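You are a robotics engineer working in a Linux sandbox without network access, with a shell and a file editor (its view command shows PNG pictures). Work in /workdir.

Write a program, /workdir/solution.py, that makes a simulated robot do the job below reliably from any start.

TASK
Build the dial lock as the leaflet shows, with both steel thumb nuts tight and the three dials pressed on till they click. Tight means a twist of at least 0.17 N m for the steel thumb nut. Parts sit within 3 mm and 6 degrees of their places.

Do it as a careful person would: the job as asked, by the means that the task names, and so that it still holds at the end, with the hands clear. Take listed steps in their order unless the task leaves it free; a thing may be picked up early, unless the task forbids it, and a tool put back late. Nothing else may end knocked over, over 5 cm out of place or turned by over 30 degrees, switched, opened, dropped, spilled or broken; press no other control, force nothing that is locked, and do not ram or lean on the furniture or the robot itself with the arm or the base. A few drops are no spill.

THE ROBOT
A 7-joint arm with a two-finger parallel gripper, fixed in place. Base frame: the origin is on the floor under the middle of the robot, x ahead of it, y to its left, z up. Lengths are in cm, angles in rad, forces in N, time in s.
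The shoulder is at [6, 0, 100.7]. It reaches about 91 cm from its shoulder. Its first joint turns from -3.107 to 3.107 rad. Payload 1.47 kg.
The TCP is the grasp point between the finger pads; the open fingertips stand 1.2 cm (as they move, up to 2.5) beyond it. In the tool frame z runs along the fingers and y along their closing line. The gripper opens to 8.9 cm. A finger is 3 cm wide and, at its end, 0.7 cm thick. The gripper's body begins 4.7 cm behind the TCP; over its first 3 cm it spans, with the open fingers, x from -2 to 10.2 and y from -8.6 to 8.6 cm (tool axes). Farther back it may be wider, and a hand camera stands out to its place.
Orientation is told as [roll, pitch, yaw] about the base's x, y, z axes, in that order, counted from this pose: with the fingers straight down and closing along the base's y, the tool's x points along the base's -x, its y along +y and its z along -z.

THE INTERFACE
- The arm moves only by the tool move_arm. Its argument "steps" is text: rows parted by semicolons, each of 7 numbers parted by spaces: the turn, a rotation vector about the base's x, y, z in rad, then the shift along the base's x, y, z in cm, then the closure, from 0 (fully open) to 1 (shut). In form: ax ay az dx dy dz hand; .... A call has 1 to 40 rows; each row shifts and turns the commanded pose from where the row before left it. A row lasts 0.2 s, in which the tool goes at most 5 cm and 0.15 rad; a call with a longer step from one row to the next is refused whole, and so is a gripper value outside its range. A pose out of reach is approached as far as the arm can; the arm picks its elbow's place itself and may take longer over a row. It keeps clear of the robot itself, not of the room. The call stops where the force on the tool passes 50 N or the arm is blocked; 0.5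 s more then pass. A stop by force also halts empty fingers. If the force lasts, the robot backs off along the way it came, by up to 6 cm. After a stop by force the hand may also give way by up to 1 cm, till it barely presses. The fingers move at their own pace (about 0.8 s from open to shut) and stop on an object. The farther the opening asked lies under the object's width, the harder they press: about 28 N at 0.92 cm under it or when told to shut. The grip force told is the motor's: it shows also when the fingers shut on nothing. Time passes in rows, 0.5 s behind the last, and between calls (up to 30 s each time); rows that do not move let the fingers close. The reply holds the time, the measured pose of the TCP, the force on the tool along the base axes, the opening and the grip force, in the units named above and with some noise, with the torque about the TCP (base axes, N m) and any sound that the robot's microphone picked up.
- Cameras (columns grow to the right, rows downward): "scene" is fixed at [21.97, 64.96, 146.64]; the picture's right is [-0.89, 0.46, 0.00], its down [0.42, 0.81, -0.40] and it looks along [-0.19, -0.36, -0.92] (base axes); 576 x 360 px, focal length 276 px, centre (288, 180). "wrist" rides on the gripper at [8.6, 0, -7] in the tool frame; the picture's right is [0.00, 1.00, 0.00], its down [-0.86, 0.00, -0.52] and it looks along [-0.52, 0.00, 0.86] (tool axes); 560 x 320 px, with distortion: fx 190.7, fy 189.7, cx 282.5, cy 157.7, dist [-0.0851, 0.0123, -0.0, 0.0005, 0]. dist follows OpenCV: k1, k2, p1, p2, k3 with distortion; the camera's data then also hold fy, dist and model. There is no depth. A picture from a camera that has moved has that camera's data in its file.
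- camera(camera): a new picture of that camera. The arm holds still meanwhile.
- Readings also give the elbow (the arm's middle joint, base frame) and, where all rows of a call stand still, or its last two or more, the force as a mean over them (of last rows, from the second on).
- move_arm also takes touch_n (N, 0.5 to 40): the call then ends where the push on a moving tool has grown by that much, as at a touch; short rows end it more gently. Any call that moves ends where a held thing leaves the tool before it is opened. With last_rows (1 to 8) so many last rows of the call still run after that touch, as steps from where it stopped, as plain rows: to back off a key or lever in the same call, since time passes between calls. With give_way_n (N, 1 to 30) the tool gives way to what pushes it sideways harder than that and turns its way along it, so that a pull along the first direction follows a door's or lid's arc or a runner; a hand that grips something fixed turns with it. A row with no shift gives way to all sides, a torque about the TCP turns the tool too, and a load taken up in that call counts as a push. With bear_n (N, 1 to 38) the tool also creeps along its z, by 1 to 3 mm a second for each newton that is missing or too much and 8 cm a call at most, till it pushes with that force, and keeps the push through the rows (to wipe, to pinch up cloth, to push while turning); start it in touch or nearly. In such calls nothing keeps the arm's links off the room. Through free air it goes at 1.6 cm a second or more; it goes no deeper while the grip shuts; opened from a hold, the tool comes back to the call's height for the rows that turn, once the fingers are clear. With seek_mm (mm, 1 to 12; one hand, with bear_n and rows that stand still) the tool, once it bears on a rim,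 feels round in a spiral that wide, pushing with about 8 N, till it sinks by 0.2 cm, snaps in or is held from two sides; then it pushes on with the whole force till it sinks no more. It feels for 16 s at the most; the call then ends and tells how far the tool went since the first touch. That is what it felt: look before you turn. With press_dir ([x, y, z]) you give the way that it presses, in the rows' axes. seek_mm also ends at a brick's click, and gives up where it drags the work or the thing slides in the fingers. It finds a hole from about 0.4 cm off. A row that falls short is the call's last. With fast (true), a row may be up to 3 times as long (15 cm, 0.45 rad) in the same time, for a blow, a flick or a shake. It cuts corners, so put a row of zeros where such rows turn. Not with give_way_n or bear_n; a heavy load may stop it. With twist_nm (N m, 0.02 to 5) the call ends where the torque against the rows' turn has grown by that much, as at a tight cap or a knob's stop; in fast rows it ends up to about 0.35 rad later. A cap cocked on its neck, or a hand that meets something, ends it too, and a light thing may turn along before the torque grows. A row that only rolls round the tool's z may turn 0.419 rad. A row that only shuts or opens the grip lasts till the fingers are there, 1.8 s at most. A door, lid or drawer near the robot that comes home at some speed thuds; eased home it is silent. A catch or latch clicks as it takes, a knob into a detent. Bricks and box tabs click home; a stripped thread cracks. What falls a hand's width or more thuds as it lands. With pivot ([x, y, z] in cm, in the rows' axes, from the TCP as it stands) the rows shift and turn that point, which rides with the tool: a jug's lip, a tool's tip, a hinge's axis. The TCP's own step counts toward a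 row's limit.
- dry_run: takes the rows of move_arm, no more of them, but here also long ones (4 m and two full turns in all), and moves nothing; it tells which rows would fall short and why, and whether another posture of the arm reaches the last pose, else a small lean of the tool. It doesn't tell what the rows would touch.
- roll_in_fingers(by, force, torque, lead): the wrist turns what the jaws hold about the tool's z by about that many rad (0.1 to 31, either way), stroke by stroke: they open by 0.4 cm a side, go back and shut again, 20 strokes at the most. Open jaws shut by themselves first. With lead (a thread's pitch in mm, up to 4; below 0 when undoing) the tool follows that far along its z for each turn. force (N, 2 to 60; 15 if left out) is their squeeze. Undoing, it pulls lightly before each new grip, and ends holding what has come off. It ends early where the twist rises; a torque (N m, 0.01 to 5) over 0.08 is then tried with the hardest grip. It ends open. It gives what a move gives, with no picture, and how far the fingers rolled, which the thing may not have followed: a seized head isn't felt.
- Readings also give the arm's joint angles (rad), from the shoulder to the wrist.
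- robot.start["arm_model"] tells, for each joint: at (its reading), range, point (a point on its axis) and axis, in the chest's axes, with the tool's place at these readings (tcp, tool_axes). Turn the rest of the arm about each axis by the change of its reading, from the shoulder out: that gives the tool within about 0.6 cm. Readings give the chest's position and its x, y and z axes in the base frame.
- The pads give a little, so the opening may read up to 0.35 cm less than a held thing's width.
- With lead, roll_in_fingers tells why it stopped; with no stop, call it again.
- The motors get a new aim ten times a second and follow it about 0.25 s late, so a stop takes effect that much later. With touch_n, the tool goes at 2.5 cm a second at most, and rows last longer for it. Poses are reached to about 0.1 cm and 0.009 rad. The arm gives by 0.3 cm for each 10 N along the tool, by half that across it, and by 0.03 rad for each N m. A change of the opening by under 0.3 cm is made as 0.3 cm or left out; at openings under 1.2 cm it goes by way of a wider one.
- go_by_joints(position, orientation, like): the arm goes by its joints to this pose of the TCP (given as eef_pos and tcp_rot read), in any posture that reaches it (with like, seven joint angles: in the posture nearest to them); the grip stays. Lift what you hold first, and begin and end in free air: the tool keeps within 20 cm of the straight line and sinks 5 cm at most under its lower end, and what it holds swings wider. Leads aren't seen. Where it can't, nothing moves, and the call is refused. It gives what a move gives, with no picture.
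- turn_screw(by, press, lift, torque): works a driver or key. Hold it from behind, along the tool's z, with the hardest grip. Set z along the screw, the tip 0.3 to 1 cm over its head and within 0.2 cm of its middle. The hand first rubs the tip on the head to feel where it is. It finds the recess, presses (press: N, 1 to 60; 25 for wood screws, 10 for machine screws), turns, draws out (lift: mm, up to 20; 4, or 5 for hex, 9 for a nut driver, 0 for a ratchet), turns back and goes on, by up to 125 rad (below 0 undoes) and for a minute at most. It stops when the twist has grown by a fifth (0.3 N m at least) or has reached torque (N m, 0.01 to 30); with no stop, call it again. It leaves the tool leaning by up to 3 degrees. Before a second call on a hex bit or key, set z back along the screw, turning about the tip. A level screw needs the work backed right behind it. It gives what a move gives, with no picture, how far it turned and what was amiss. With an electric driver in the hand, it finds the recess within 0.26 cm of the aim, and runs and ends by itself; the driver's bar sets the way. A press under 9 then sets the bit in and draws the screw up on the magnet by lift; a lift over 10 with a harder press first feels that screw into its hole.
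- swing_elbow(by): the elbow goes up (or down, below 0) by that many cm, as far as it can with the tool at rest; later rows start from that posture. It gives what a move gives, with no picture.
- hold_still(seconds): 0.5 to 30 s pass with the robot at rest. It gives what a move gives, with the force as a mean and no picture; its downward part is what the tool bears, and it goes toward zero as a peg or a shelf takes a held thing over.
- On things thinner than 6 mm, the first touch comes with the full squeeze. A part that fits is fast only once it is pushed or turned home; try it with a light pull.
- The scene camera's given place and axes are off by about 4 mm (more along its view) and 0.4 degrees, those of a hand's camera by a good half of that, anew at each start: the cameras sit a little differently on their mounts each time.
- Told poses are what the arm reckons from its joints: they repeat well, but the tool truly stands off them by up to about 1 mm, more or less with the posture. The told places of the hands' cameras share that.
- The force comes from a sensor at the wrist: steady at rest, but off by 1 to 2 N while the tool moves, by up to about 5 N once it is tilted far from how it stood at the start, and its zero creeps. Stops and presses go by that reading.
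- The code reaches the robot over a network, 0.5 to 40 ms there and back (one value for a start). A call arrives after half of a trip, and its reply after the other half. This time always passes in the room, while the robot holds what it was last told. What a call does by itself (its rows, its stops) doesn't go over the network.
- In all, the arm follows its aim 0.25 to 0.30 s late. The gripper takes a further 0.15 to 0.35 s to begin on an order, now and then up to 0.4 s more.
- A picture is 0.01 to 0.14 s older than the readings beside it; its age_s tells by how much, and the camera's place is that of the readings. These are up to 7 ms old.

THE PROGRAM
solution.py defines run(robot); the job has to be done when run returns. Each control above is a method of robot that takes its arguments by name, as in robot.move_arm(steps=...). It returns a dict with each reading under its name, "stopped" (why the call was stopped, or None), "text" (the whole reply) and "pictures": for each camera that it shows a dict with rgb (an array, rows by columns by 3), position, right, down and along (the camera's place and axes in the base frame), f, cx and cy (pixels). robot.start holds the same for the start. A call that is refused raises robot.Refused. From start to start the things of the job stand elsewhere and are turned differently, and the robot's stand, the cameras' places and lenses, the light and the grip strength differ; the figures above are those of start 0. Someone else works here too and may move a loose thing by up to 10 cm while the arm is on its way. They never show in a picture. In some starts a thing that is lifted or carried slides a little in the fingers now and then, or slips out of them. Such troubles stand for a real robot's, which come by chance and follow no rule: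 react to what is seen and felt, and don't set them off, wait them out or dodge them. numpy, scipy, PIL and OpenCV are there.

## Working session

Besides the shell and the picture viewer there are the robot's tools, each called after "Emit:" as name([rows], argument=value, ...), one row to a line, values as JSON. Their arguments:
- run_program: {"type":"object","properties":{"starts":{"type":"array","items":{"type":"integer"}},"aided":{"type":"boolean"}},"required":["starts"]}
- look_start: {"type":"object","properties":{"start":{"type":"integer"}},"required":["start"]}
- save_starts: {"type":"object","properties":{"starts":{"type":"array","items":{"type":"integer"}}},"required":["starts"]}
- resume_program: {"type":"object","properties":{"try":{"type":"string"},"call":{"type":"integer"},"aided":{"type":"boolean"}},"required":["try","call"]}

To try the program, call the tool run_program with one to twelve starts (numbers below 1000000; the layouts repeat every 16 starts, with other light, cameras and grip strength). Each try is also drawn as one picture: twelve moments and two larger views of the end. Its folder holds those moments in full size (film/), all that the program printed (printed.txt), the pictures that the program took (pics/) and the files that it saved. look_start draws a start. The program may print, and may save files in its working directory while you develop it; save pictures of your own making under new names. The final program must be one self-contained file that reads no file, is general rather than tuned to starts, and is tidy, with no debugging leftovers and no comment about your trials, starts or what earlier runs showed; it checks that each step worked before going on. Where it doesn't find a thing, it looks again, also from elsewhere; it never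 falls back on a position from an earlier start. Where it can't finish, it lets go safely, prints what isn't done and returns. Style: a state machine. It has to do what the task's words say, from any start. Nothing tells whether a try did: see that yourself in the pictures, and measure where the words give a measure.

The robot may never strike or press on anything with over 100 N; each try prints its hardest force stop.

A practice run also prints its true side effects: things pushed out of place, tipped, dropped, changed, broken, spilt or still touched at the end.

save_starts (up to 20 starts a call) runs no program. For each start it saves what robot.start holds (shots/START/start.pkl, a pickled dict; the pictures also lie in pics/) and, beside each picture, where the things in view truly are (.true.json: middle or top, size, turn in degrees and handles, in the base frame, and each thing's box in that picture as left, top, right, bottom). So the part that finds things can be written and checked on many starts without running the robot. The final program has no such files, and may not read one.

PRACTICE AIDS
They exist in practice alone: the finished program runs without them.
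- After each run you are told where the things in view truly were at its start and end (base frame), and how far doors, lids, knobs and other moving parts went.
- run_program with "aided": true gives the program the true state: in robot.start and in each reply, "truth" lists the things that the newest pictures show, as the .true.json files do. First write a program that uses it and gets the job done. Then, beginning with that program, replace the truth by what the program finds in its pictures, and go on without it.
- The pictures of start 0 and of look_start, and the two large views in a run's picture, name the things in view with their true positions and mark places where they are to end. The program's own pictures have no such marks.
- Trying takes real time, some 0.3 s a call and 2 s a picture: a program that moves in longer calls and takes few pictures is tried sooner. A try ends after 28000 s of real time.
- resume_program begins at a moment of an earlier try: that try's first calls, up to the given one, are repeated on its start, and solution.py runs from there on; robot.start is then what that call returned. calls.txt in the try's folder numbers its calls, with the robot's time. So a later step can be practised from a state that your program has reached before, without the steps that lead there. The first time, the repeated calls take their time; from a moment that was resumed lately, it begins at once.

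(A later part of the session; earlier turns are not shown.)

View /workdir/view/m_scene0.png

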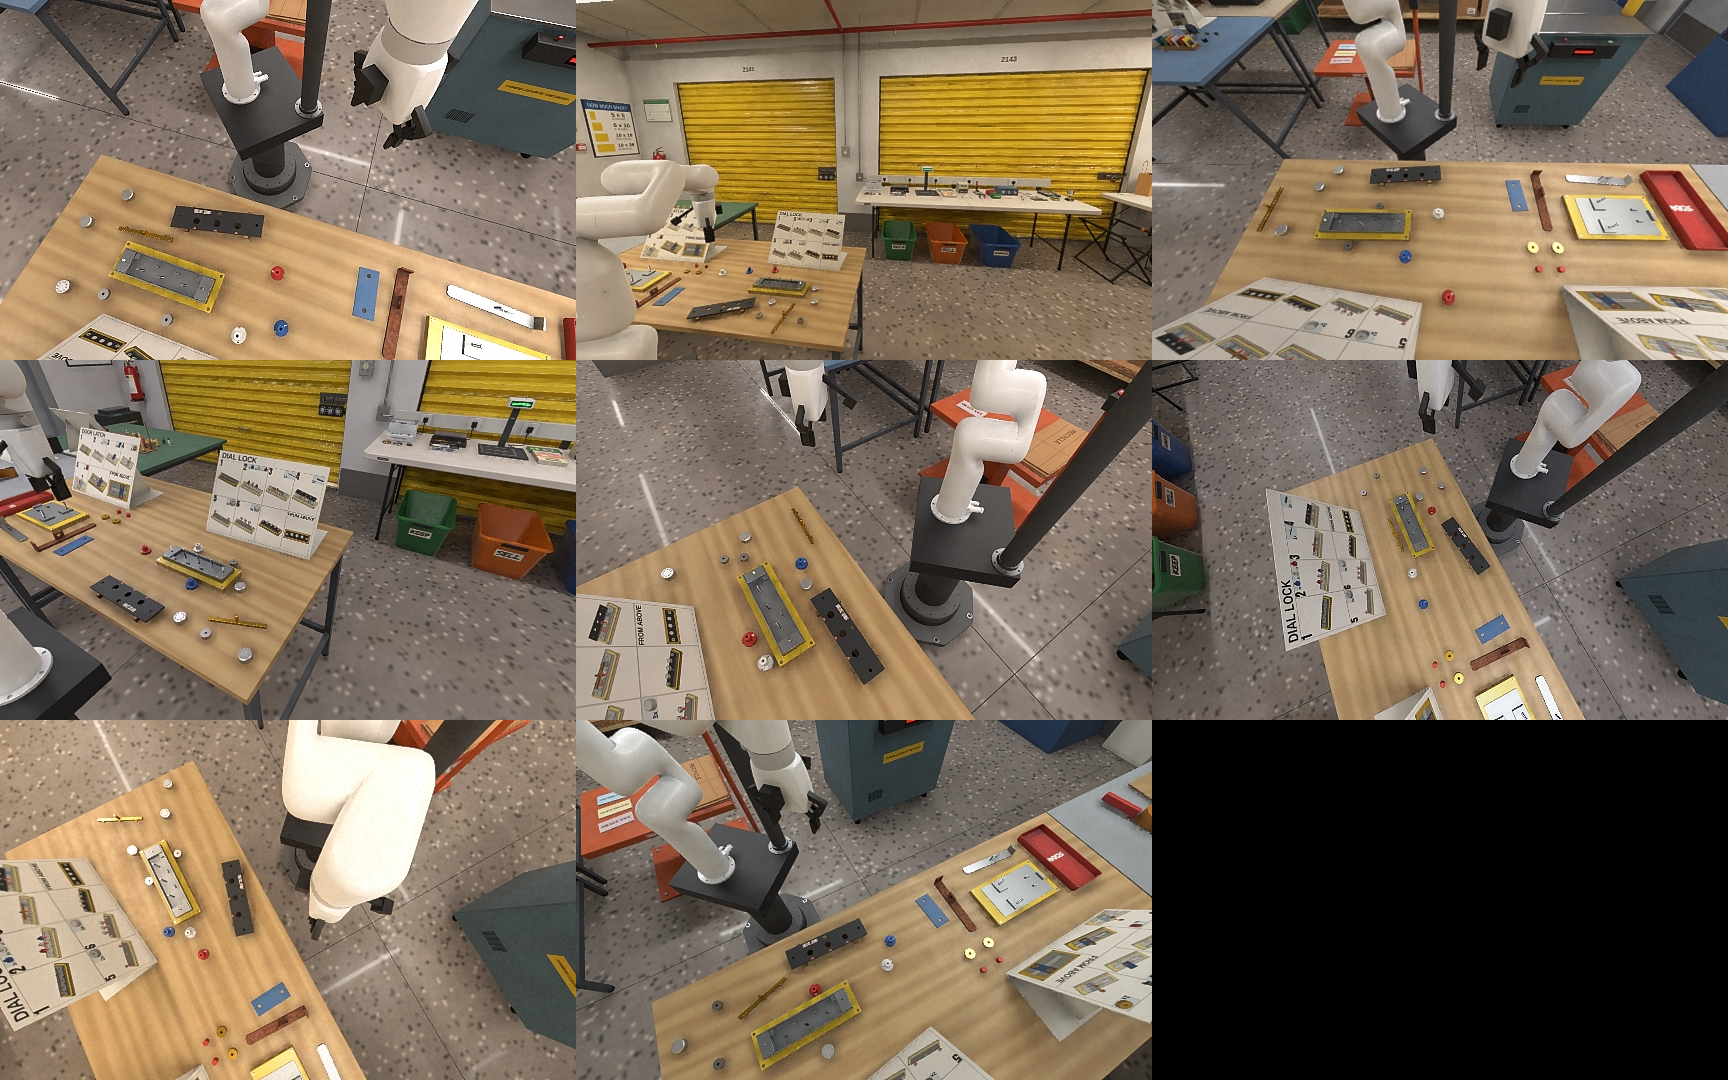

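View /workdir/view/m_wrist0.png

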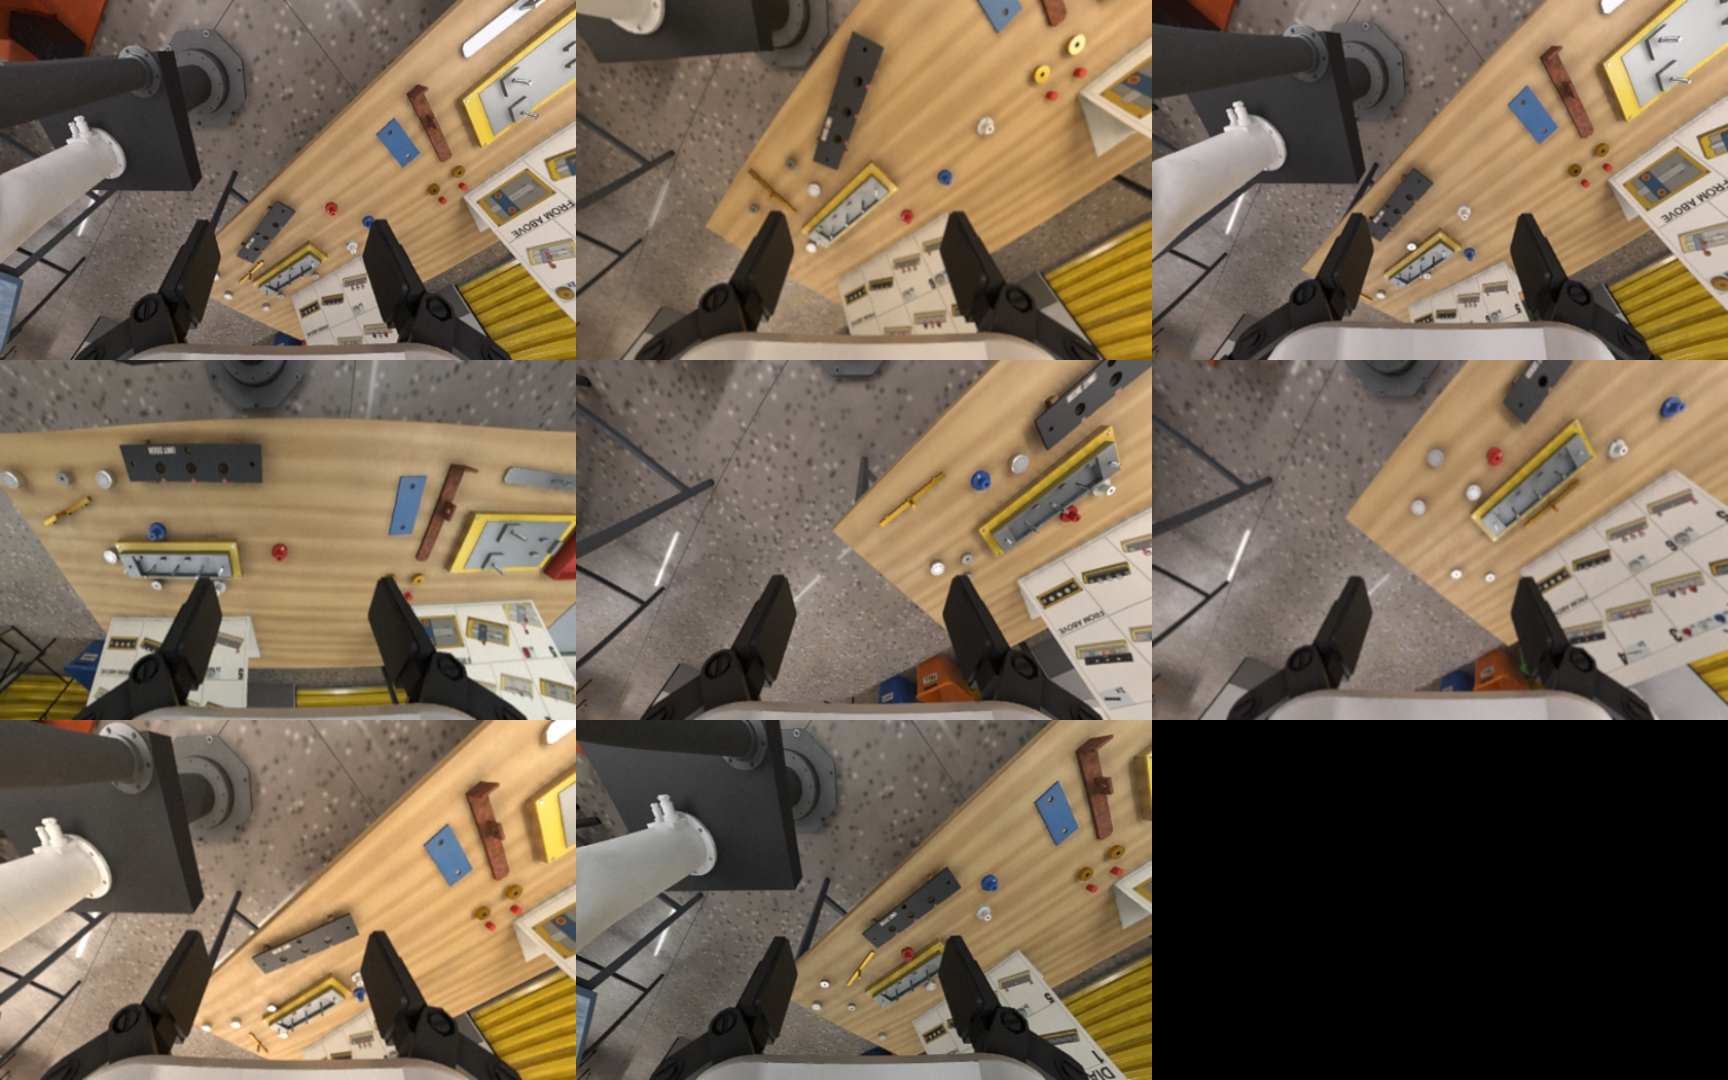

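View /workdir/view/m_scene1.png

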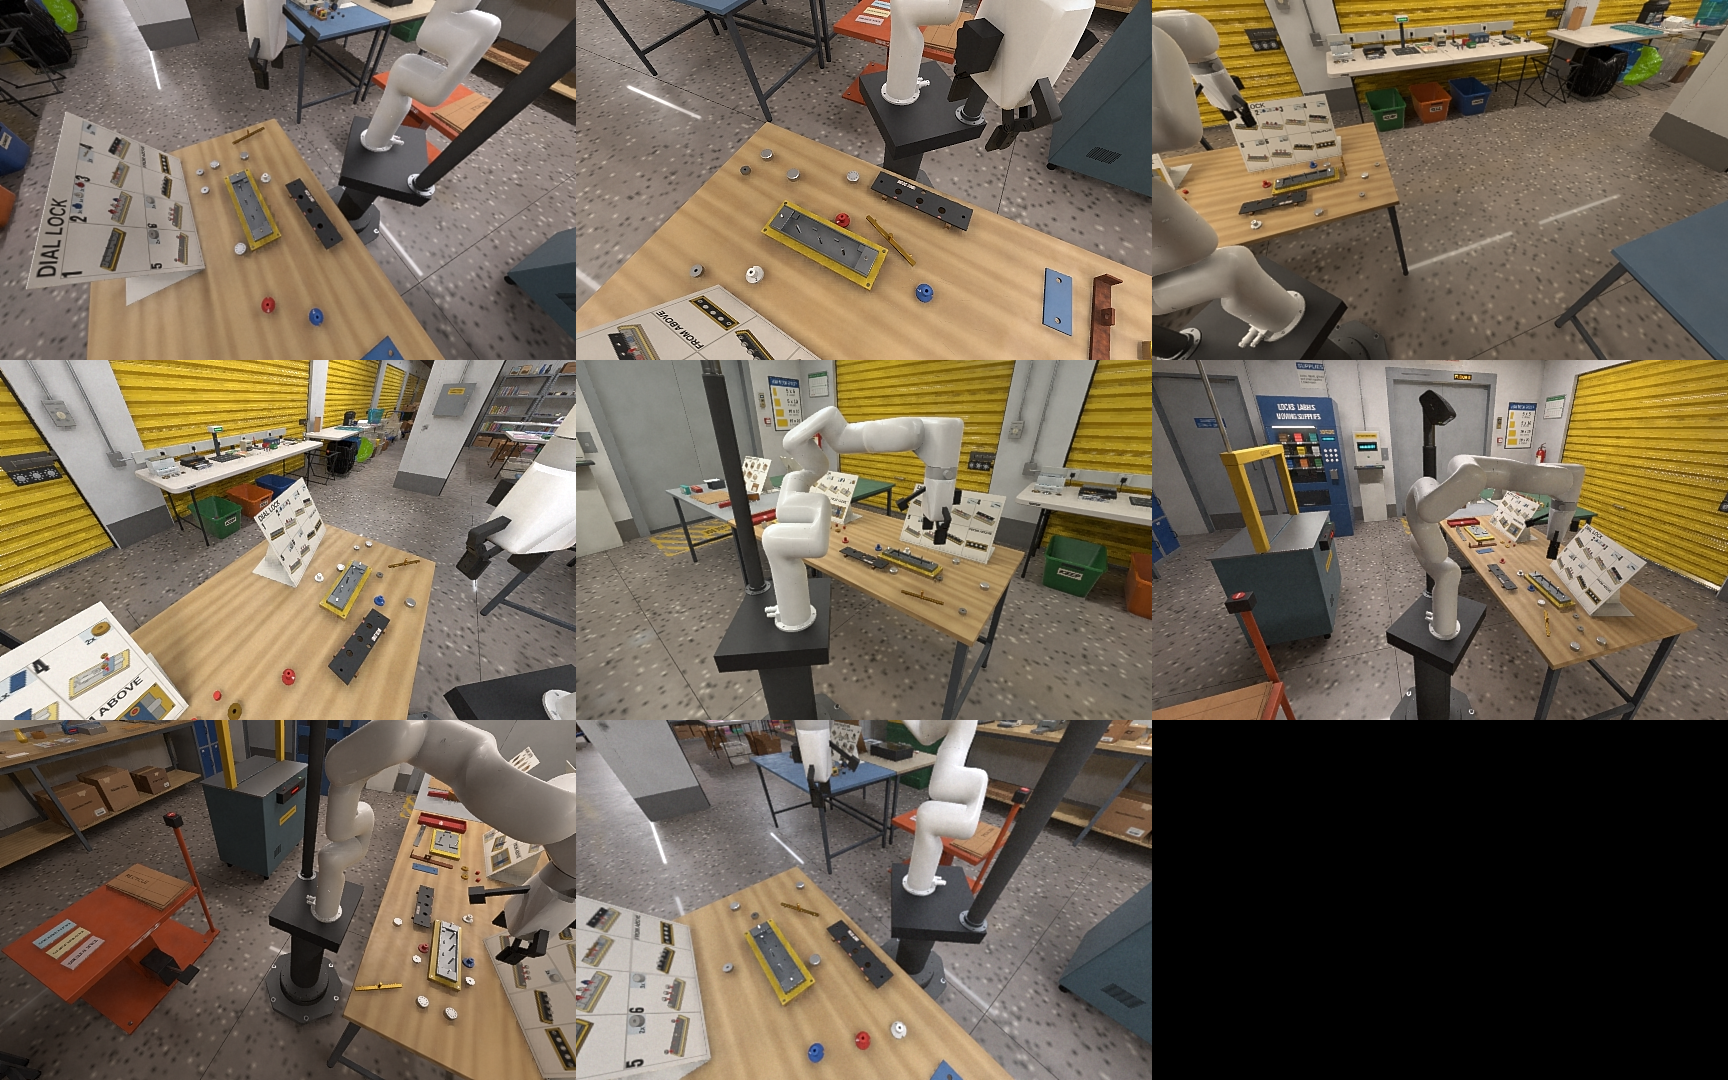

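```bash
cd /workdir; grep -E "^[0-9]|black lock|locking bar" view/all.txt | cut -c1-150; grep "^  " view/all.txt | sed -E "s/.*'name': '([^']*)'.*'size': (\[[^]]*\]).*'tilt': ([0-9]*).*'foot_top_z': (.*)/\1 \2 \3 \4/" | sort | uniq -c
```

```text
0 [-3.83, 47.13, 108.63] [0.0, 0.002, -0.002] [0.01, -0.01, 100.7] [1.761, 0.01, 0.016, 1.686, 0.002, 1.443, -1.365] [ 21.97  64.96 146.64] 275.5 (360
     {'name': 'black lock cover', 'centre': [29.6, 39.4, 75.7], 'size': [24.0, 5.8, 0.6], 'yaw': -34.0, 'tilt': 0, 'foot_top_z': [75.4, 76.0]}
     {'name': 'locking bar', 'centre': [47.9, 33.2, 75.6], 'size': [15.0, 1.4, 3.2], 'yaw': 141.0, 'tilt': 0, 'foot_top_z': [74.0, 77.2]}
1 [25.09, 41.01, 106.92] [0.0, 0.0, 0.0] [-0.01, -0.0, 100.69] [1.124, -0.093, 0.01, 1.85, 0.0, 1.382, -2.009] [ 22.07 -64.9  146.73] 226.3 (360, 576,
     {'name': 'black lock cover', 'centre': [26.0, 36.6, 75.7], 'size': [24.0, 5.8, 0.6], 'yaw': -23.0, 'tilt': 0, 'foot_top_z': [75.4, 76.0]}
     {'name': 'locking bar', 'centre': [44.9, 17.4, 75.6], 'size': [15.0, 1.4, 3.2], 'yaw': -143.0, 'tilt': 0, 'foot_top_z': [74.0, 77.2]}
2 [-1.07, 42.48, 106.77] [0.0, 0.0, 0.0] [-0.01, -0.01, 100.69] [1.707, -0.166, 0.026, 1.93, 0.005, 1.375, -1.41] [ 39.95  64.95 130.64] 193.0 (360, 5
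     {'name': 'black lock cover', 'centre': [22.2, 30.5, 75.7], 'size': [24.0, 5.8, 0.6], 'yaw': -40.0, 'tilt': 0, 'foot_top_z': [75.4, 76.0]}
     {'name': 'locking bar', 'centre': [60.6, 9.9, 75.6], 'size': [15.0, 1.4, 3.2], 'yaw': -136.0, 'tilt': 0, 'foot_top_z': [74.0, 77.2]}
3 [32.73, 15.27, 102.42] [0.0, 0.0, -0.002] [0.01, 0.01, 100.7] [0.916, -0.623, -0.307, 2.403, -0.183, 1.342, -2.435] [  5.09 -64.95 130.68] 277.1 (36
     {'name': 'black lock cover', 'centre': [30.9, -1.7, 75.7], 'size': [24.0, 5.8, 0.6], 'yaw': -92.0, 'tilt': 0, 'foot_top_z': [75.4, 76.0]}
     {'name': 'locking bar', 'centre': [39.3, -32.6, 75.6], 'size': [15.0, 1.4, 3.2], 'yaw': -71.0, 'tilt': 0, 'foot_top_z': [74.0, 77.2]}
4 [44.89, 7.33, 103.33] [0.0, 0.0, 0.002] [0.01, -0.0, 100.7] [1.525, -0.688, -1.018, 2.103, -0.574, 1.466, -2.445] [ 22.02  64.93 146.65] 294.0 (360,
     {'name': 'black lock cover', 'centre': [30.1, 45.2, 75.7], 'size': [24.0, 5.8, 0.6], 'yaw': -44.0, 'tilt': 0, 'foot_top_z': [75.4, 76.0]}
     {'name': 'locking bar', 'centre': [50.2, 15.5, 75.6], 'size': [15.0, 1.4, 3.2], 'yaw': 131.0, 'tilt': 0, 'foot_top_z': [74.0, 77.2]}
5 [38.1, 23.61, 109.09] [0.0, 0.0, 0.002] [-0.01, -0.0, 100.69] [0.81, -0.272, -0.15, 1.963, -0.04, 1.447, -2.471] [ 22.01  64.97 146.63] 193.0 (360, 
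     {'name': 'black lock cover', 'centre': [19.3, 43.7, 75.7], 'size': [24.0, 5.8, 0.6], 'yaw': -35.0, 'tilt': 0, 'foot_top_z': [75.4, 76.0]}
     {'name': 'locking bar', 'centre': [46.1, 49.1, 75.6], 'size': [15.0, 1.4, 3.2], 'yaw': 137.0, 'tilt': 0, 'foot_top_z': [74.0, 77.2]}
6 [0.26, 42.12, 100.89] [0.0, 0.0, 0.002] [-0.01, 0.0, 100.7] [1.7, -0.175, 0.005, 2.107, 0.002, 1.208, -1.438] [  5.01  49.98 146.63] 226.5 (360, 576
     {'name': 'black lock cover', 'centre': [23.2, 45.2, 75.7], 'size': [24.0, 5.8, 0.6], 'yaw': -61.0, 'tilt': 0, 'foot_top_z': [75.4, 76.0]}
     {'name': 'locking bar', 'centre': [69.4, 31.2, 75.6], 'size': [15.0, 1.4, 3.2], 'yaw': 19.0, 'tilt': 0, 'foot_top_z': [74.0, 77.2]}
7 [3.85, 37.62, 105.16] [-0.002, 0.002, -0.003] [-0.01, -0.01, 100.69] [1.595, -0.346, 0.026, 2.145, 0.01, 1.344, -1.52] [ 39.95  64.98 146.64] 248.2 
     {'name': 'black lock cover', 'centre': [20.8, 47.3, 75.7], 'size': [24.0, 5.8, 0.6], 'yaw': -47.0, 'tilt': 0, 'foot_top_z': [75.4, 76.0]}
     {'name': 'locking bar', 'centre': [40.1, 35.8, 75.6], 'size': [15.0, 1.4, 3.2], 'yaw': -30.0, 'tilt': 0, 'foot_top_z': [74.0, 77.2]}
8 [40.89, 21.66, 106.31] [0.0, 0.0, 0.0] [0.01, 0.01, 100.69] [0.944, -0.248, -0.34, 2.009, -0.084, 1.368, -2.512] [ 22.02  64.93 130.65] 193.0 (360, 
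     {'name': 'black lock cover', 'centre': [23.0, 38.6, 75.7], 'size': [24.0, 5.8, 0.6], 'yaw': -43.0, 'tilt': 0, 'foot_top_z': [75.4, 76.0]}
     {'name': 'locking bar', 'centre': [55.8, 13.8, 75.6], 'size': [15.0, 1.4, 3.2], 'yaw': 56.0, 'tilt': 0, 'foot_top_z': [74.0, 77.2]}
9 [17.5, 44.64, 106.44] [0.0, 0.0, 0.0] [0.0, 0.01, 100.7] [1.295, -0.063, 0.023, 1.831, 0.002, 1.374, -1.824] [ 39.98  64.94 130.65] 260.0 (360, 576,
     {'name': 'black lock cover', 'centre': [17.5, 39.9, 75.7], 'size': [24.0, 5.8, 0.6], 'yaw': -46.0, 'tilt': 0, 'foot_top_z': [75.4, 76.0]}
     {'name': 'locking bar', 'centre': [27.7, 46.5, 75.6], 'size': [15.0, 1.4, 3.2], 'yaw': 113.0, 'tilt': 0, 'foot_top_z': [74.0, 77.2]}
10 [39.57, 35.86, 110.25] [0.0, 0.0, 0.0] [-0.01, 0.01, 100.7] [0.796, 0.052, 0.023, 1.59, -0.002, 1.499, -2.321] [  5.08 -49.96 146.67] 232.7 (360, 5
     {'name': 'black lock cover', 'centre': [34.1, 37.3, 75.7], 'size': [24.0, 5.8, 0.6], 'yaw': -48.0, 'tilt': 0, 'foot_top_z': [75.4, 76.0]}
     {'name': 'locking bar', 'centre': [64.7, 29.0, 75.6], 'size': [15.0, 1.4, 3.2], 'yaw': 49.0, 'tilt': 0, 'foot_top_z': [74.0, 77.2]}
11 [22.82, 28.86, 109.65] [0.0, 0.0, 0.002] [0.01, -0.01, 100.71] [1.042, -0.483, 0.002, 2.126, 0.002, 1.497, -2.1] [  5.09  64.99 130.68] 193.0 (360,
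     {'name': 'black lock cover', 'centre': [29.2, 39.9, 75.7], 'size': [24.0, 5.8, 0.6], 'yaw': -54.0, 'tilt': 0, 'foot_top_z': [75.4, 76.0]}
     {'name': 'locking bar', 'centre': [57.5, 7.1, 75.6], 'size': [15.0, 1.4, 3.2], 'yaw': 95.0, 'tilt': 0, 'foot_top_z': [74.0, 77.2]}
12 [46.28, -2.42, 102.5] [0.0, -0.002, -0.001] [-0.0, 0.01, 100.72] [-1.676, -0.995, 1.073, 2.063, 0.834, 1.665, 2.36] [ 22.01 -64.89 130.7 ] 257.5 (3
     {'name': 'black lock cover', 'centre': [30.1, 34.4, 75.7], 'size': [24.0, 5.8, 0.6], 'yaw': -45.0, 'tilt': 0, 'foot_top_z': [75.4, 76.0]}
     {'name': 'locking bar', 'centre': [48.0, 5.7, 75.6], 'size': [15.0, 1.4, 3.2], 'yaw': 146.0, 'tilt': 0, 'foot_top_z': [74.0, 77.2]}
13 [38.2, 18.64, 109.12] [0.0, 0.0, 0.004] [-0.01, -0.0, 100.7] [1.065, -0.401, -0.428, 2.039, -0.164, 1.473, -2.461] [ 39.95 -64.91 146.7 ] 240.7 (36
     {'name': 'black lock cover', 'centre': [15.4, 46.1, 75.7], 'size': [24.0, 5.8, 0.6], 'yaw': -47.0, 'tilt': 0, 'foot_top_z': [75.4, 76.0]}
     {'name': 'locking bar', 'centre': [41.6, 22.9, 75.6], 'size': [15.0, 1.4, 3.2], 'yaw': -78.0, 'tilt': 0, 'foot_top_z': [74.0, 77.2]}
14 [48.01, -19.99, 107.26] [0.0, 0.0, 0.0] [0.01, -0.0, 100.69] [-0.464, -0.047, 0.019, 1.792, 0.002, 1.398, 2.697] [ 21.96 -64.93 146.66] 239.9 (360,
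     {'name': 'black lock cover', 'centre': [40.9, 20.3, 75.7], 'size': [24.0, 5.8, 0.6], 'yaw': -90.0, 'tilt': 0, 'foot_top_z': [75.4, 76.0]}
     {'name': 'locking bar', 'centre': [32.2, -22.7, 75.6], 'size': [15.0, 1.4, 3.2], 'yaw': 32.0, 'tilt': 0, 'foot_top_z': [74.0, 77.2]}
15 [39.03, 3.18, 107.24] [0.0, 0.002, 0.002] [0.0, -0.0, 100.7] [1.314, -0.852, -0.78, 2.164, -0.56, 1.648, -2.454] [ 22.01  64.91 130.66] 215.7 (360,
     {'name': 'black lock cover', 'centre': [26.6, 32.0, 75.7], 'size': [24.0, 5.8, 0.6], 'yaw': -46.0, 'tilt': 0, 'foot_top_z': [75.4, 76.0]}
     {'name': 'locking bar', 'centre': [48.4, 17.3, 75.6], 'size': [15.0, 1.4, 3.2], 'yaw': -16.0, 'tilt': 0, 'foot_top_z': [74.0, 77.2]}
     16 black lock cover [24.0, 5.8, 0.6] 0 [75.4, 76.0]}
     16 blue code wheel [3.4, 3.2, 2.6] 0 [74.0, 76.6]}
      6 blue latch cover [5.0, 11.4, 0.5] 0 [74.0, 74.5]}
      1 brass thumb nut [3.0, 2.9, 1.4] 0 [74.0, 75.4]}
     10 cover rest [17.2, 7.0, 1.4] 0 [74.0, 75.4]}
      2 leaflet [42.0, 19.3, 26.5] 0 [74.0, 100.5]}
     16 locking bar [15.0, 1.4, 3.2] 0 [74.0, 77.2]}
     48 number dial [3.2, 3.2, 1.7] 0 [74.0, 75.7]}
     15 red code wheel [3.4, 3.2, 2.6] 0 [74.0, 76.6]}
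      3 rusty slide bolt [20.0, 2.8, 3.6] 0 [74.0, 77.6]}
     32 steel thumb nut [2.5, 2.4, 1.4] 0 [74.0, 75.4]}
     16 white code wheel [3.4, 3.2, 2.6] 0 [74.0, 76.6]}
```

```bash
cd /workdir; grep -E "^[0-9]|leaflet" view/all.txt | cut -c1-150 | grep -B1 leaflet; python3 -c "
import cv2
im=cv2.imread('shots/3/pics/000_scene.png'); 
import pickle
im=pickle.load(open('shots/3/start.pkl','rb'))['pictures']['scene']['rgb'][:,:,::-1]
cv2.imwrite('view/a.png',cv2.resize(im[80:260,140:350],None,fx=5,fy=5,interpolation=cv2.INTER_CUBIC))"
```

```text
10 [39.57, 35.86, 110.25] [0.0, 0.0, 0.0] [-0.01, 0.01, 100.7] [0.796, 0.052, 0.023, 1.59, -0.002, 1.499, -2.321] [  5.08 -49.96 146.67] 232.7 (360, 5
     {'name': 'leaflet', 'centre': [63.7, 57.8, 87.3], 'size': [42.0, 19.3, 26.5], 'yaw': -47.0, 'tilt': 0, 'foot_top_z': [74.0, 100.5]}
--
14 [48.01, -19.99, 107.26] [0.0, 0.0, 0.0] [0.01, -0.0, 100.69] [-0.464, -0.047, 0.019, 1.792, 0.002, 1.398, 2.697] [ 21.96 -64.93 146.66] 239.9 (360,
     {'name': 'leaflet', 'centre': [77.0, -4.5, 87.3], 'size': [42.0, 19.3, 26.5], 'yaw': -74.0, 'tilt': 0, 'foot_top_z': [74.0, 100.5]}
```

View /workdir/view/a.png

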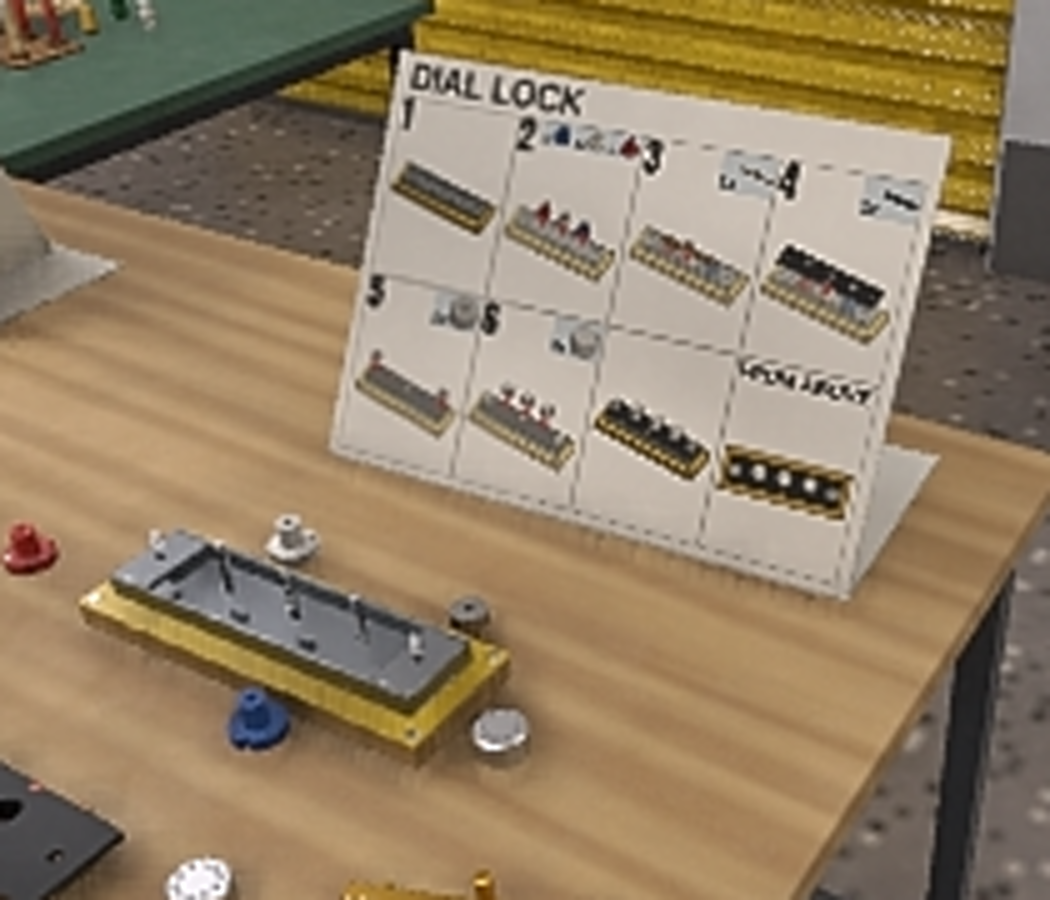

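```bash
cd /workdir; cat > tools/explib.py <<'E'
import numpy as np, cv2, pickle, json
from scipy.spatial.transform import Rotation as Rot
R0=np.diag([-1.,1,-1])
def Rof(rpy): return Rot.from_euler('xyz',rpy).as_matrix()@R0
def rpyof(R): return Rot.from_matrix(R@R0).as_euler('xyz')
def Rd(yaw,tilt=0.):
    return Rot.from_euler('z',yaw).as_matrix()@Rot.from_euler('y',-tilt).as_matrix()@R0
class A:
    def __init__(s,robot):
        s.r=robot; s.s=robot.start; s.g=0.; s.shots=[]
    @property
    def p(s): return np.array(s.s['eef_pos'])
    @property
    def R(s): return Rof(s.s['tcp_rot'])
    def go(s,p=None,R=None,g=None,step=4.,**kw):
        p=s.p if p is None else np.array(p,float); R=s.R if R is None else R
        if g is not None: s.g=g
        d=p-s.p; w=Rot.from_matrix(R@s.R.T).as_rotvec()
        n=int(max(1,np.ceil(np.linalg.norm(d)/step),np.ceil(np.linalg.norm(w)/0.14)))
        row=' '.join('%.5f'%v for v in [*(w/n),*(d/n),s.g])
        while n>0:
            k=min(n,40); s.s=s.r.move_arm(steps=';'.join([row]*k),**kw); n-=k
        print('go',np.round(p,2),np.round(rpyof(R),3),'->',s.s['eef_pos'],s.s['tcp_rot'],s.s['stopped'],s.s['joint angles'],s.s['force'],list(s.s.get('pictures',{})))
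    def snap(s,name):
        o=s.r.camera(camera='wrist'); s.s=o
        s.shots.append((name,o)); return o
    def save(s,fn='shots.pkl'):
        pickle.dump(s.shots,open(fn,'wb'))
E
cat > tools/exp1.py <<'E'
def run(robot):
    a=A(robot)
    print(robot.start.get('truth'))
    yaw=np.radians(16)
    u=np.array([np.cos(yaw),np.sin(yaw),0]); v=np.array([-u[1],u[0],0]); Z=np.array([0,0,1.])
    c=np.array([77,-4.5,74.])
    a.go([45,-10,105],Rd(0)); o=a.snap('over'); print(o['text']); print(o.get('truth'))
    a.go([45,-5,95],Rd(0)); a.snap('over')
    # board: front foot at c-9.65u ; assume leaning 30 deg
    foot=c-9.65*u; up=np.cos(0.45)*Z+np.sin(0.45)*u; nrm=-np.cos(0.45)*u+np.sin(0.45)*Z
    R=Rd(yaw,0.6)
    for side,h,dist in [(0,17,26),(0,20,19),(8,21,17),(-8,21,17),(-8,12,19),(8,12,19)]:
        cam=foot+h*up+side*v+dist*nrm
        a.go(cam-R@np.array([8.6,0,-7]),R); a.snap('leaf')
    a.go([45,-5,100],Rd(0))
    a.save()
E
cat tools/explib.py tools/exp1.py > solution.py
```

```text
(no output)
```

Emit:
run_program(starts=[14], aided=true)

```text
start 14: the program crashed; ended at 1 s after 2 calls; force stops 0; side effects: none; picture: runs/003_start14/film.png
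truly, at the start (base frame, cm): red code wheel middle [43.2, -1.2, 75.3], turned 64.0 degrees; white code wheel middle [57.1, 21.1, 75.3], turned 74.0 degrees; blue code wheel middle [57.3, -0.2, 75.3], turned 11.0 degrees; locking bar middle [32.2, -22.7, 75.6], turned 32.0 degrees; black lock cover middle [40.9, 20.3, 75.7], turned -90.0 degrees; number dial middle [44.8, -21.6, 74.8], turned -49.0 degrees; number dial middle [32.9, 6.4, 74.8], turned -46.0 degrees; number dial middle [52.3, -21.5, 74.8], turned -150.0 degrees; steel thumb nut middle [41.4, -7.4, 74.7], turned 38.0 degrees; steel thumb nut middle [57.4, -7.8, 74.7], turned 170.0 degrees; leaflet middle [77.0, -4.5, 87.3], turned -74.0 degrees
truly, at the end (base frame, cm): red code wheel middle [43.2, -1.2, 75.3], turned 64.0 degrees; white code wheel middle [57.1, 21.1, 75.3], turned 74.0 degrees; blue code wheel middle [57.3, -0.2, 75.3], turned 11.0 degrees; locking bar middle [32.2, -22.7, 75.6], turned 32.0 degrees; black lock cover middle [40.9, 20.3, 75.7], turned -90.0 degrees; number dial middle [44.8, -21.6, 74.8], turned -49.0 degrees; number dial middle [32.9, 6.4, 74.8], turned -46.0 degrees; number dial middle [52.3, -21.5, 74.8], turned -150.0 degrees; steel thumb nut middle [41.4, -7.4, 74.7], turned 38.0 degrees; steel thumb nut middle [57.4, -7.8, 74.7], turned 170.0 degrees; leaflet middle [77.0, -4.5, 87.3], turned -74.0 degrees; cover rest middle [40.9, 20.3, 74.7], turned -90.0 degrees
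ntre': [77.0, -4.5, 87.3], 'size': [42.0, 19.3, 26.5], 'yaw': -74.0, 'tilt': 0, 'foot_top_z': [74.0, 100.5]}]
go [ 45. -10. 105.] [0. 0. 0.] -> [44.91, -9.95, 105.04] [-0.002, -0.002, 0.0] None [-0.382, -0.267, 0.117, 2.075, 0.03, 1.328, 2.866] [0.3, 0.4, 0.2] []
taken
[{'name': 'red code wheel', 'centre': [43.2, -1.2, 75.3], 'size': [3.4, 3.2, 2.6], 'yaw': 64.0, 'tilt': 0, 'foot_top_z': [74.0, 76.6]}, {'name': 'white code wheel', 'centre': [57.1, 21.1, 75.3], 'size': [3.4, 3.2, 2.6], 'yaw': 74.0, 'tilt': 0, 'foot_top_z': [74.0, 76.6]}, {'name': 'blue code wheel', 'centre': [57.3, -0.2, 75.3], 'size': [3.4, 3.2, 2.6], 'yaw': 11.0, 'tilt': 0, 'foot_top_z': [74.0, 76.6]}, {'name': 'locking bar', 'centre': [32.2, -22.7, 75.6], 'size': [15.0, 1.4, 3.2], 'yaw': 32.0, 'tilt': 0, 'foot_top_z': [74.0, 77.2]}, {'name': 'black lock cover', 'centre': [40.9, 20.3, 75.7], 'size': [24.0, 5.8, 0.6], 'yaw': -90.0, 'tilt': 0, 'foot_top_z': [75.4, 76.0]}, {'name': 'number dial', 'centre': [44.8, -21.6, 74.8], 'size': [3.2, 3.2, 1.7], 'yaw': -49.0, 'tilt': 0, 'foot_top_z': [74.0, 75.7]}, {'name': 'number dial', 'centre': [32.9, 6.4, 74.8], 'size': [3.2, 3.2, 1.7], 'yaw': -46.0, 'tilt': 0, 'foot_top_z': [74.0, 75.7]}, {'name': 'number dial', 'centre': [52.3, -21.5, 74.8], 'size': [3.2, 3.2, 1.7], 'yaw': -150.0, 'tilt': 0, 'foot_top_z': [74.0, 75.7]}, {'name': 'steel thumb nut', 'centre': [41.4, -7.4, 74.7], 'size': [2.5, 2.4, 1.4], 'yaw': 38.0, 'tilt': 0, 'foot_top_z': [74.0, 75.4]}, {'name': 'steel thumb nut', 'centre': [57.4, -7.8, 74.7], 'size': [2.5, 2.4, 1.4], 'yaw': 170.0, 'tilt': 0, 'foot_top_z': [74.0, 75.4]}, {'name': 'leaflet', 'centre': [77.0, -4.5, 87.3], 'size': [42.0, 19.3, 26.5], 'yaw': -74.0, 'tilt': 0, 'foot_top_z': [74.0, 100.5]}, {'name': 'cover rest', 'centre': [40.9, 20.3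, 74.7], 'size': [17.2, 7.0, 1.4], 'yaw': -90.0, 'tilt': 0, 'foot_top_z': [74.0, 75.4]}]
Traceback (most recent call last):
  File "solution.py", line 36, in run
    a.go([45,-5,95],Rd(0)); a.snap('over')
    ~~~~^^^^^^^^^^^^^^^^^^
  File "solution.py", line 18, in go
    d=p-s.p; w=Rot.from_matrix(R@s.R.T).as_rotvec()
        ^^^
  File "solution.py", line 12, in p
    def p(s): return np.array(s.s['eef_pos'])
                              ~~~^^^^^^^^^^^
KeyError: 'eef_pos'
```

Emit:
run_program(starts=[14], aided=true)

```text
start 14: the program ran to its end; ended at 14 s after 17 calls; force stops 0; side effects: none; picture: runs/004_start14/film.png
truly, at the start (base frame, cm): red code wheel middle [43.2, -1.2, 75.3], turned 64.0 degrees; white code wheel middle [57.1, 21.1, 75.3], turned 74.0 degrees; blue code wheel middle [57.3, -0.2, 75.3], turned 11.0 degrees; locking bar middle [32.2, -22.7, 75.6], turned 32.0 degrees; black lock cover middle [40.9, 20.3, 75.7], turned -90.0 degrees; number dial middle [44.8, -21.6, 74.8], turned -49.0 degrees; number dial middle [32.9, 6.4, 74.8], turned -46.0 degrees; number dial middle [52.3, -21.5, 74.8], turned -150.0 degrees; steel thumb nut middle [41.4, -7.4, 74.7], turned 38.0 degrees; steel thumb nut middle [57.4, -7.8, 74.7], turned 170.0 degrees; leaflet middle [77.0, -4.5, 87.3], turned -74.0 degrees
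truly, at the end (base frame, cm): red code wheel middle [43.2, -1.2, 75.3], turned 64.0 degrees; white code wheel middle [57.1, 21.1, 75.3], turned 74.0 degrees; blue code wheel middle [57.3, -0.2, 75.3], turned 11.0 degrees; locking bar middle [32.2, -22.7, 75.6], turned 32.0 degrees; black lock cover middle [40.9, 20.3, 75.7], turned -90.0 degrees; number dial middle [44.8, -21.6, 74.8], turned -49.0 degrees; number dial middle [32.9, 6.4, 74.8], turned -46.0 degrees; number dial middle [52.3, -21.5, 74.8], turned -150.0 degrees; steel thumb nut middle [41.4, -7.4, 74.7], turned 38.0 degrees; steel thumb nut middle [57.4, -7.8, 74.7], turned 170.0 degrees; leaflet middle [77.0, -4.5, 87.3], turned -74.0 degrees; cover rest middle [40.9, 20.3, 74.7], turned -90.0 degrees
go [ 45. -10. 105.] [0.   0.   0.35] -> [44.93, -10.01, 105.01] [-0.002, -0.002, 0.346] None [-0.361, -0.265, 0.098, 2.075, 0.024, 1.328, 2.522] [0.0, 0.3, 0.1] []
taken
['stopped', 'text', 'taken', 'truth', 'pictures', 'state']
go [45. -5. 95.] [0.   0.   0.35] -> [45.1, -4.95, 95.03] [0.0, 0.003, 0.354] None [-0.312, -0.232, 0.178, 2.332, 0.045, 1.044, 2.623] [0.0, 0.1, -0.1] []
go [62.59 -7.48 99.7 ] [ 0.    -0.6    0.379] -> [62.54, -7.6, 99.63] [0.0, -0.6, 0.38] None [-0.279, 0.026, 0.077, 2.117, 0.614, 0.565, 2.105] [0.2, -0.1, 0.0] []
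go [69.91 -5.39 99.35] [ 0.    -0.6    0.379] -> [69.96, -5.31, 99.4] [-0.001, -0.599, 0.382] None [-0.22, 0.246, 0.087, 1.861, 0.508, 0.562, 2.251] [0.5, -0.3, 0.3] []
go [69.85  2.92 99.38] [ 0.    -0.6    0.379] -> [69.84, 2.84, 99.34] [-0.002, -0.602, 0.38] None [-0.082, 0.222, 0.099, 1.916, 0.414, 0.473, 2.452] [0.4, 0.1, 0.0] []
go [ 74.26 -12.46  99.38] [ 0.    -0.6    0.379] -> [74.25, -12.34, 99.36] [0.009, -0.599, 0.377] None [-0.295, 0.438, 0.047, 1.574, 0.524, 0.702, 2.175] [0.1, 0.7, 0.0] []
go [ 68.77 -14.04  92.15] [ 0.    -0.6    0.379] -> [68.76, -14.15, 92.22] [-0.005, -0.6, 0.382] None [-0.37, 0.367, 0.096, 1.873, 0.693, 0.515, 1.927] [0.3, 0.1, 0.1] []
go [64.36  1.34 92.15] [ 0.    -0.6    0.379] -> [64.33, 1.42, 92.15] [0.003, -0.601, 0.375] None [-0.131, 0.168, 0.159, 2.187, 0.679, 0.281, 2.176] [0.2, -0.4, -0.2] []
go [ 45.  -5. 100.] [0.   0.   0.35] -> [45.02, -5.04, 100.01] [-0.003, -0.004, 0.351] None [-0.244, -0.281, 0.105, 2.234, 0.03, 1.183, 2.637] [0.3, 0.0, -0.1] []
```

```bash
cd /workdir; ls runs/004_start14 runs/004_start14/pics; cat runs/004_start14/calls.txt | cut -c1-200; cat > tools/grid.py <<'E'
import sys,cv2,numpy as np
# grid.py out scale cols files...
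out,sc,cols=sys.argv[1],float(sys.argv[2]),int(sys.argv[3])
ims=[]
for f in sys.argv[4:]:
    im=cv2.resize(cv2.imread(f),None,fx=sc,fy=sc,interpolation=cv2.INTER_CUBIC)
    cv2.putText(im,f.split('/')[-1][:-4],(4,16),0,0.5,(0,255,0),1); ims.append(im)
h=max(i.shape[0] for i in ims); w=max(i.shape[1] for i in ims)
ims=[cv2.copyMakeBorder(i,0,h-i.shape[0],0,w-i.shape[1],0) for i in ims]
while len(ims)%cols: ims.append(ims[0]*0)
cv2.imwrite(out,np.vstack([np.hstack(ims[i:i+cols]) for i in range(0,len(ims),cols)]))
E
python3 tools/grid.py view/a.png 1.6 2 $(ls runs/004_start14/pics/*wrist.png | tail -8)
```

```text
runs/004_start14:
calls.txt
film
film.png
pics
printed.txt
shots.pkl
solution.py

runs/004_start14/pics:
000_scene.json
000_scene.png
000_wrist.json
000_wrist.png
002_wrist.json
002_wrist.png
004_wrist.json
004_wrist.png
006_wrist.json
006_wrist.png
008_wrist.json
008_wrist.png
011_wrist.json
011_wrist.png
013_wrist.json
013_wrist.png
016_wrist.json
016_wrist.png
018_wrist.json
018_wrist.png
1 1.1 s move_arm
2 1.2 s camera
3 2.3 s move_arm
4 2.3 s camera
5 4.0 s move_arm
6 4.0 s camera
7 5.0 s move_arm
8 5.0 s camera
9 6.9 s move_arm
10 6.9 s camera
11 8.3 s move_arm
12 8.3 s camera
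13 10.2 s move_arm
14 10.2 s camera
15 11.9 s move_arm
16 11.9 s camera
17 13.6 s move_arm
```

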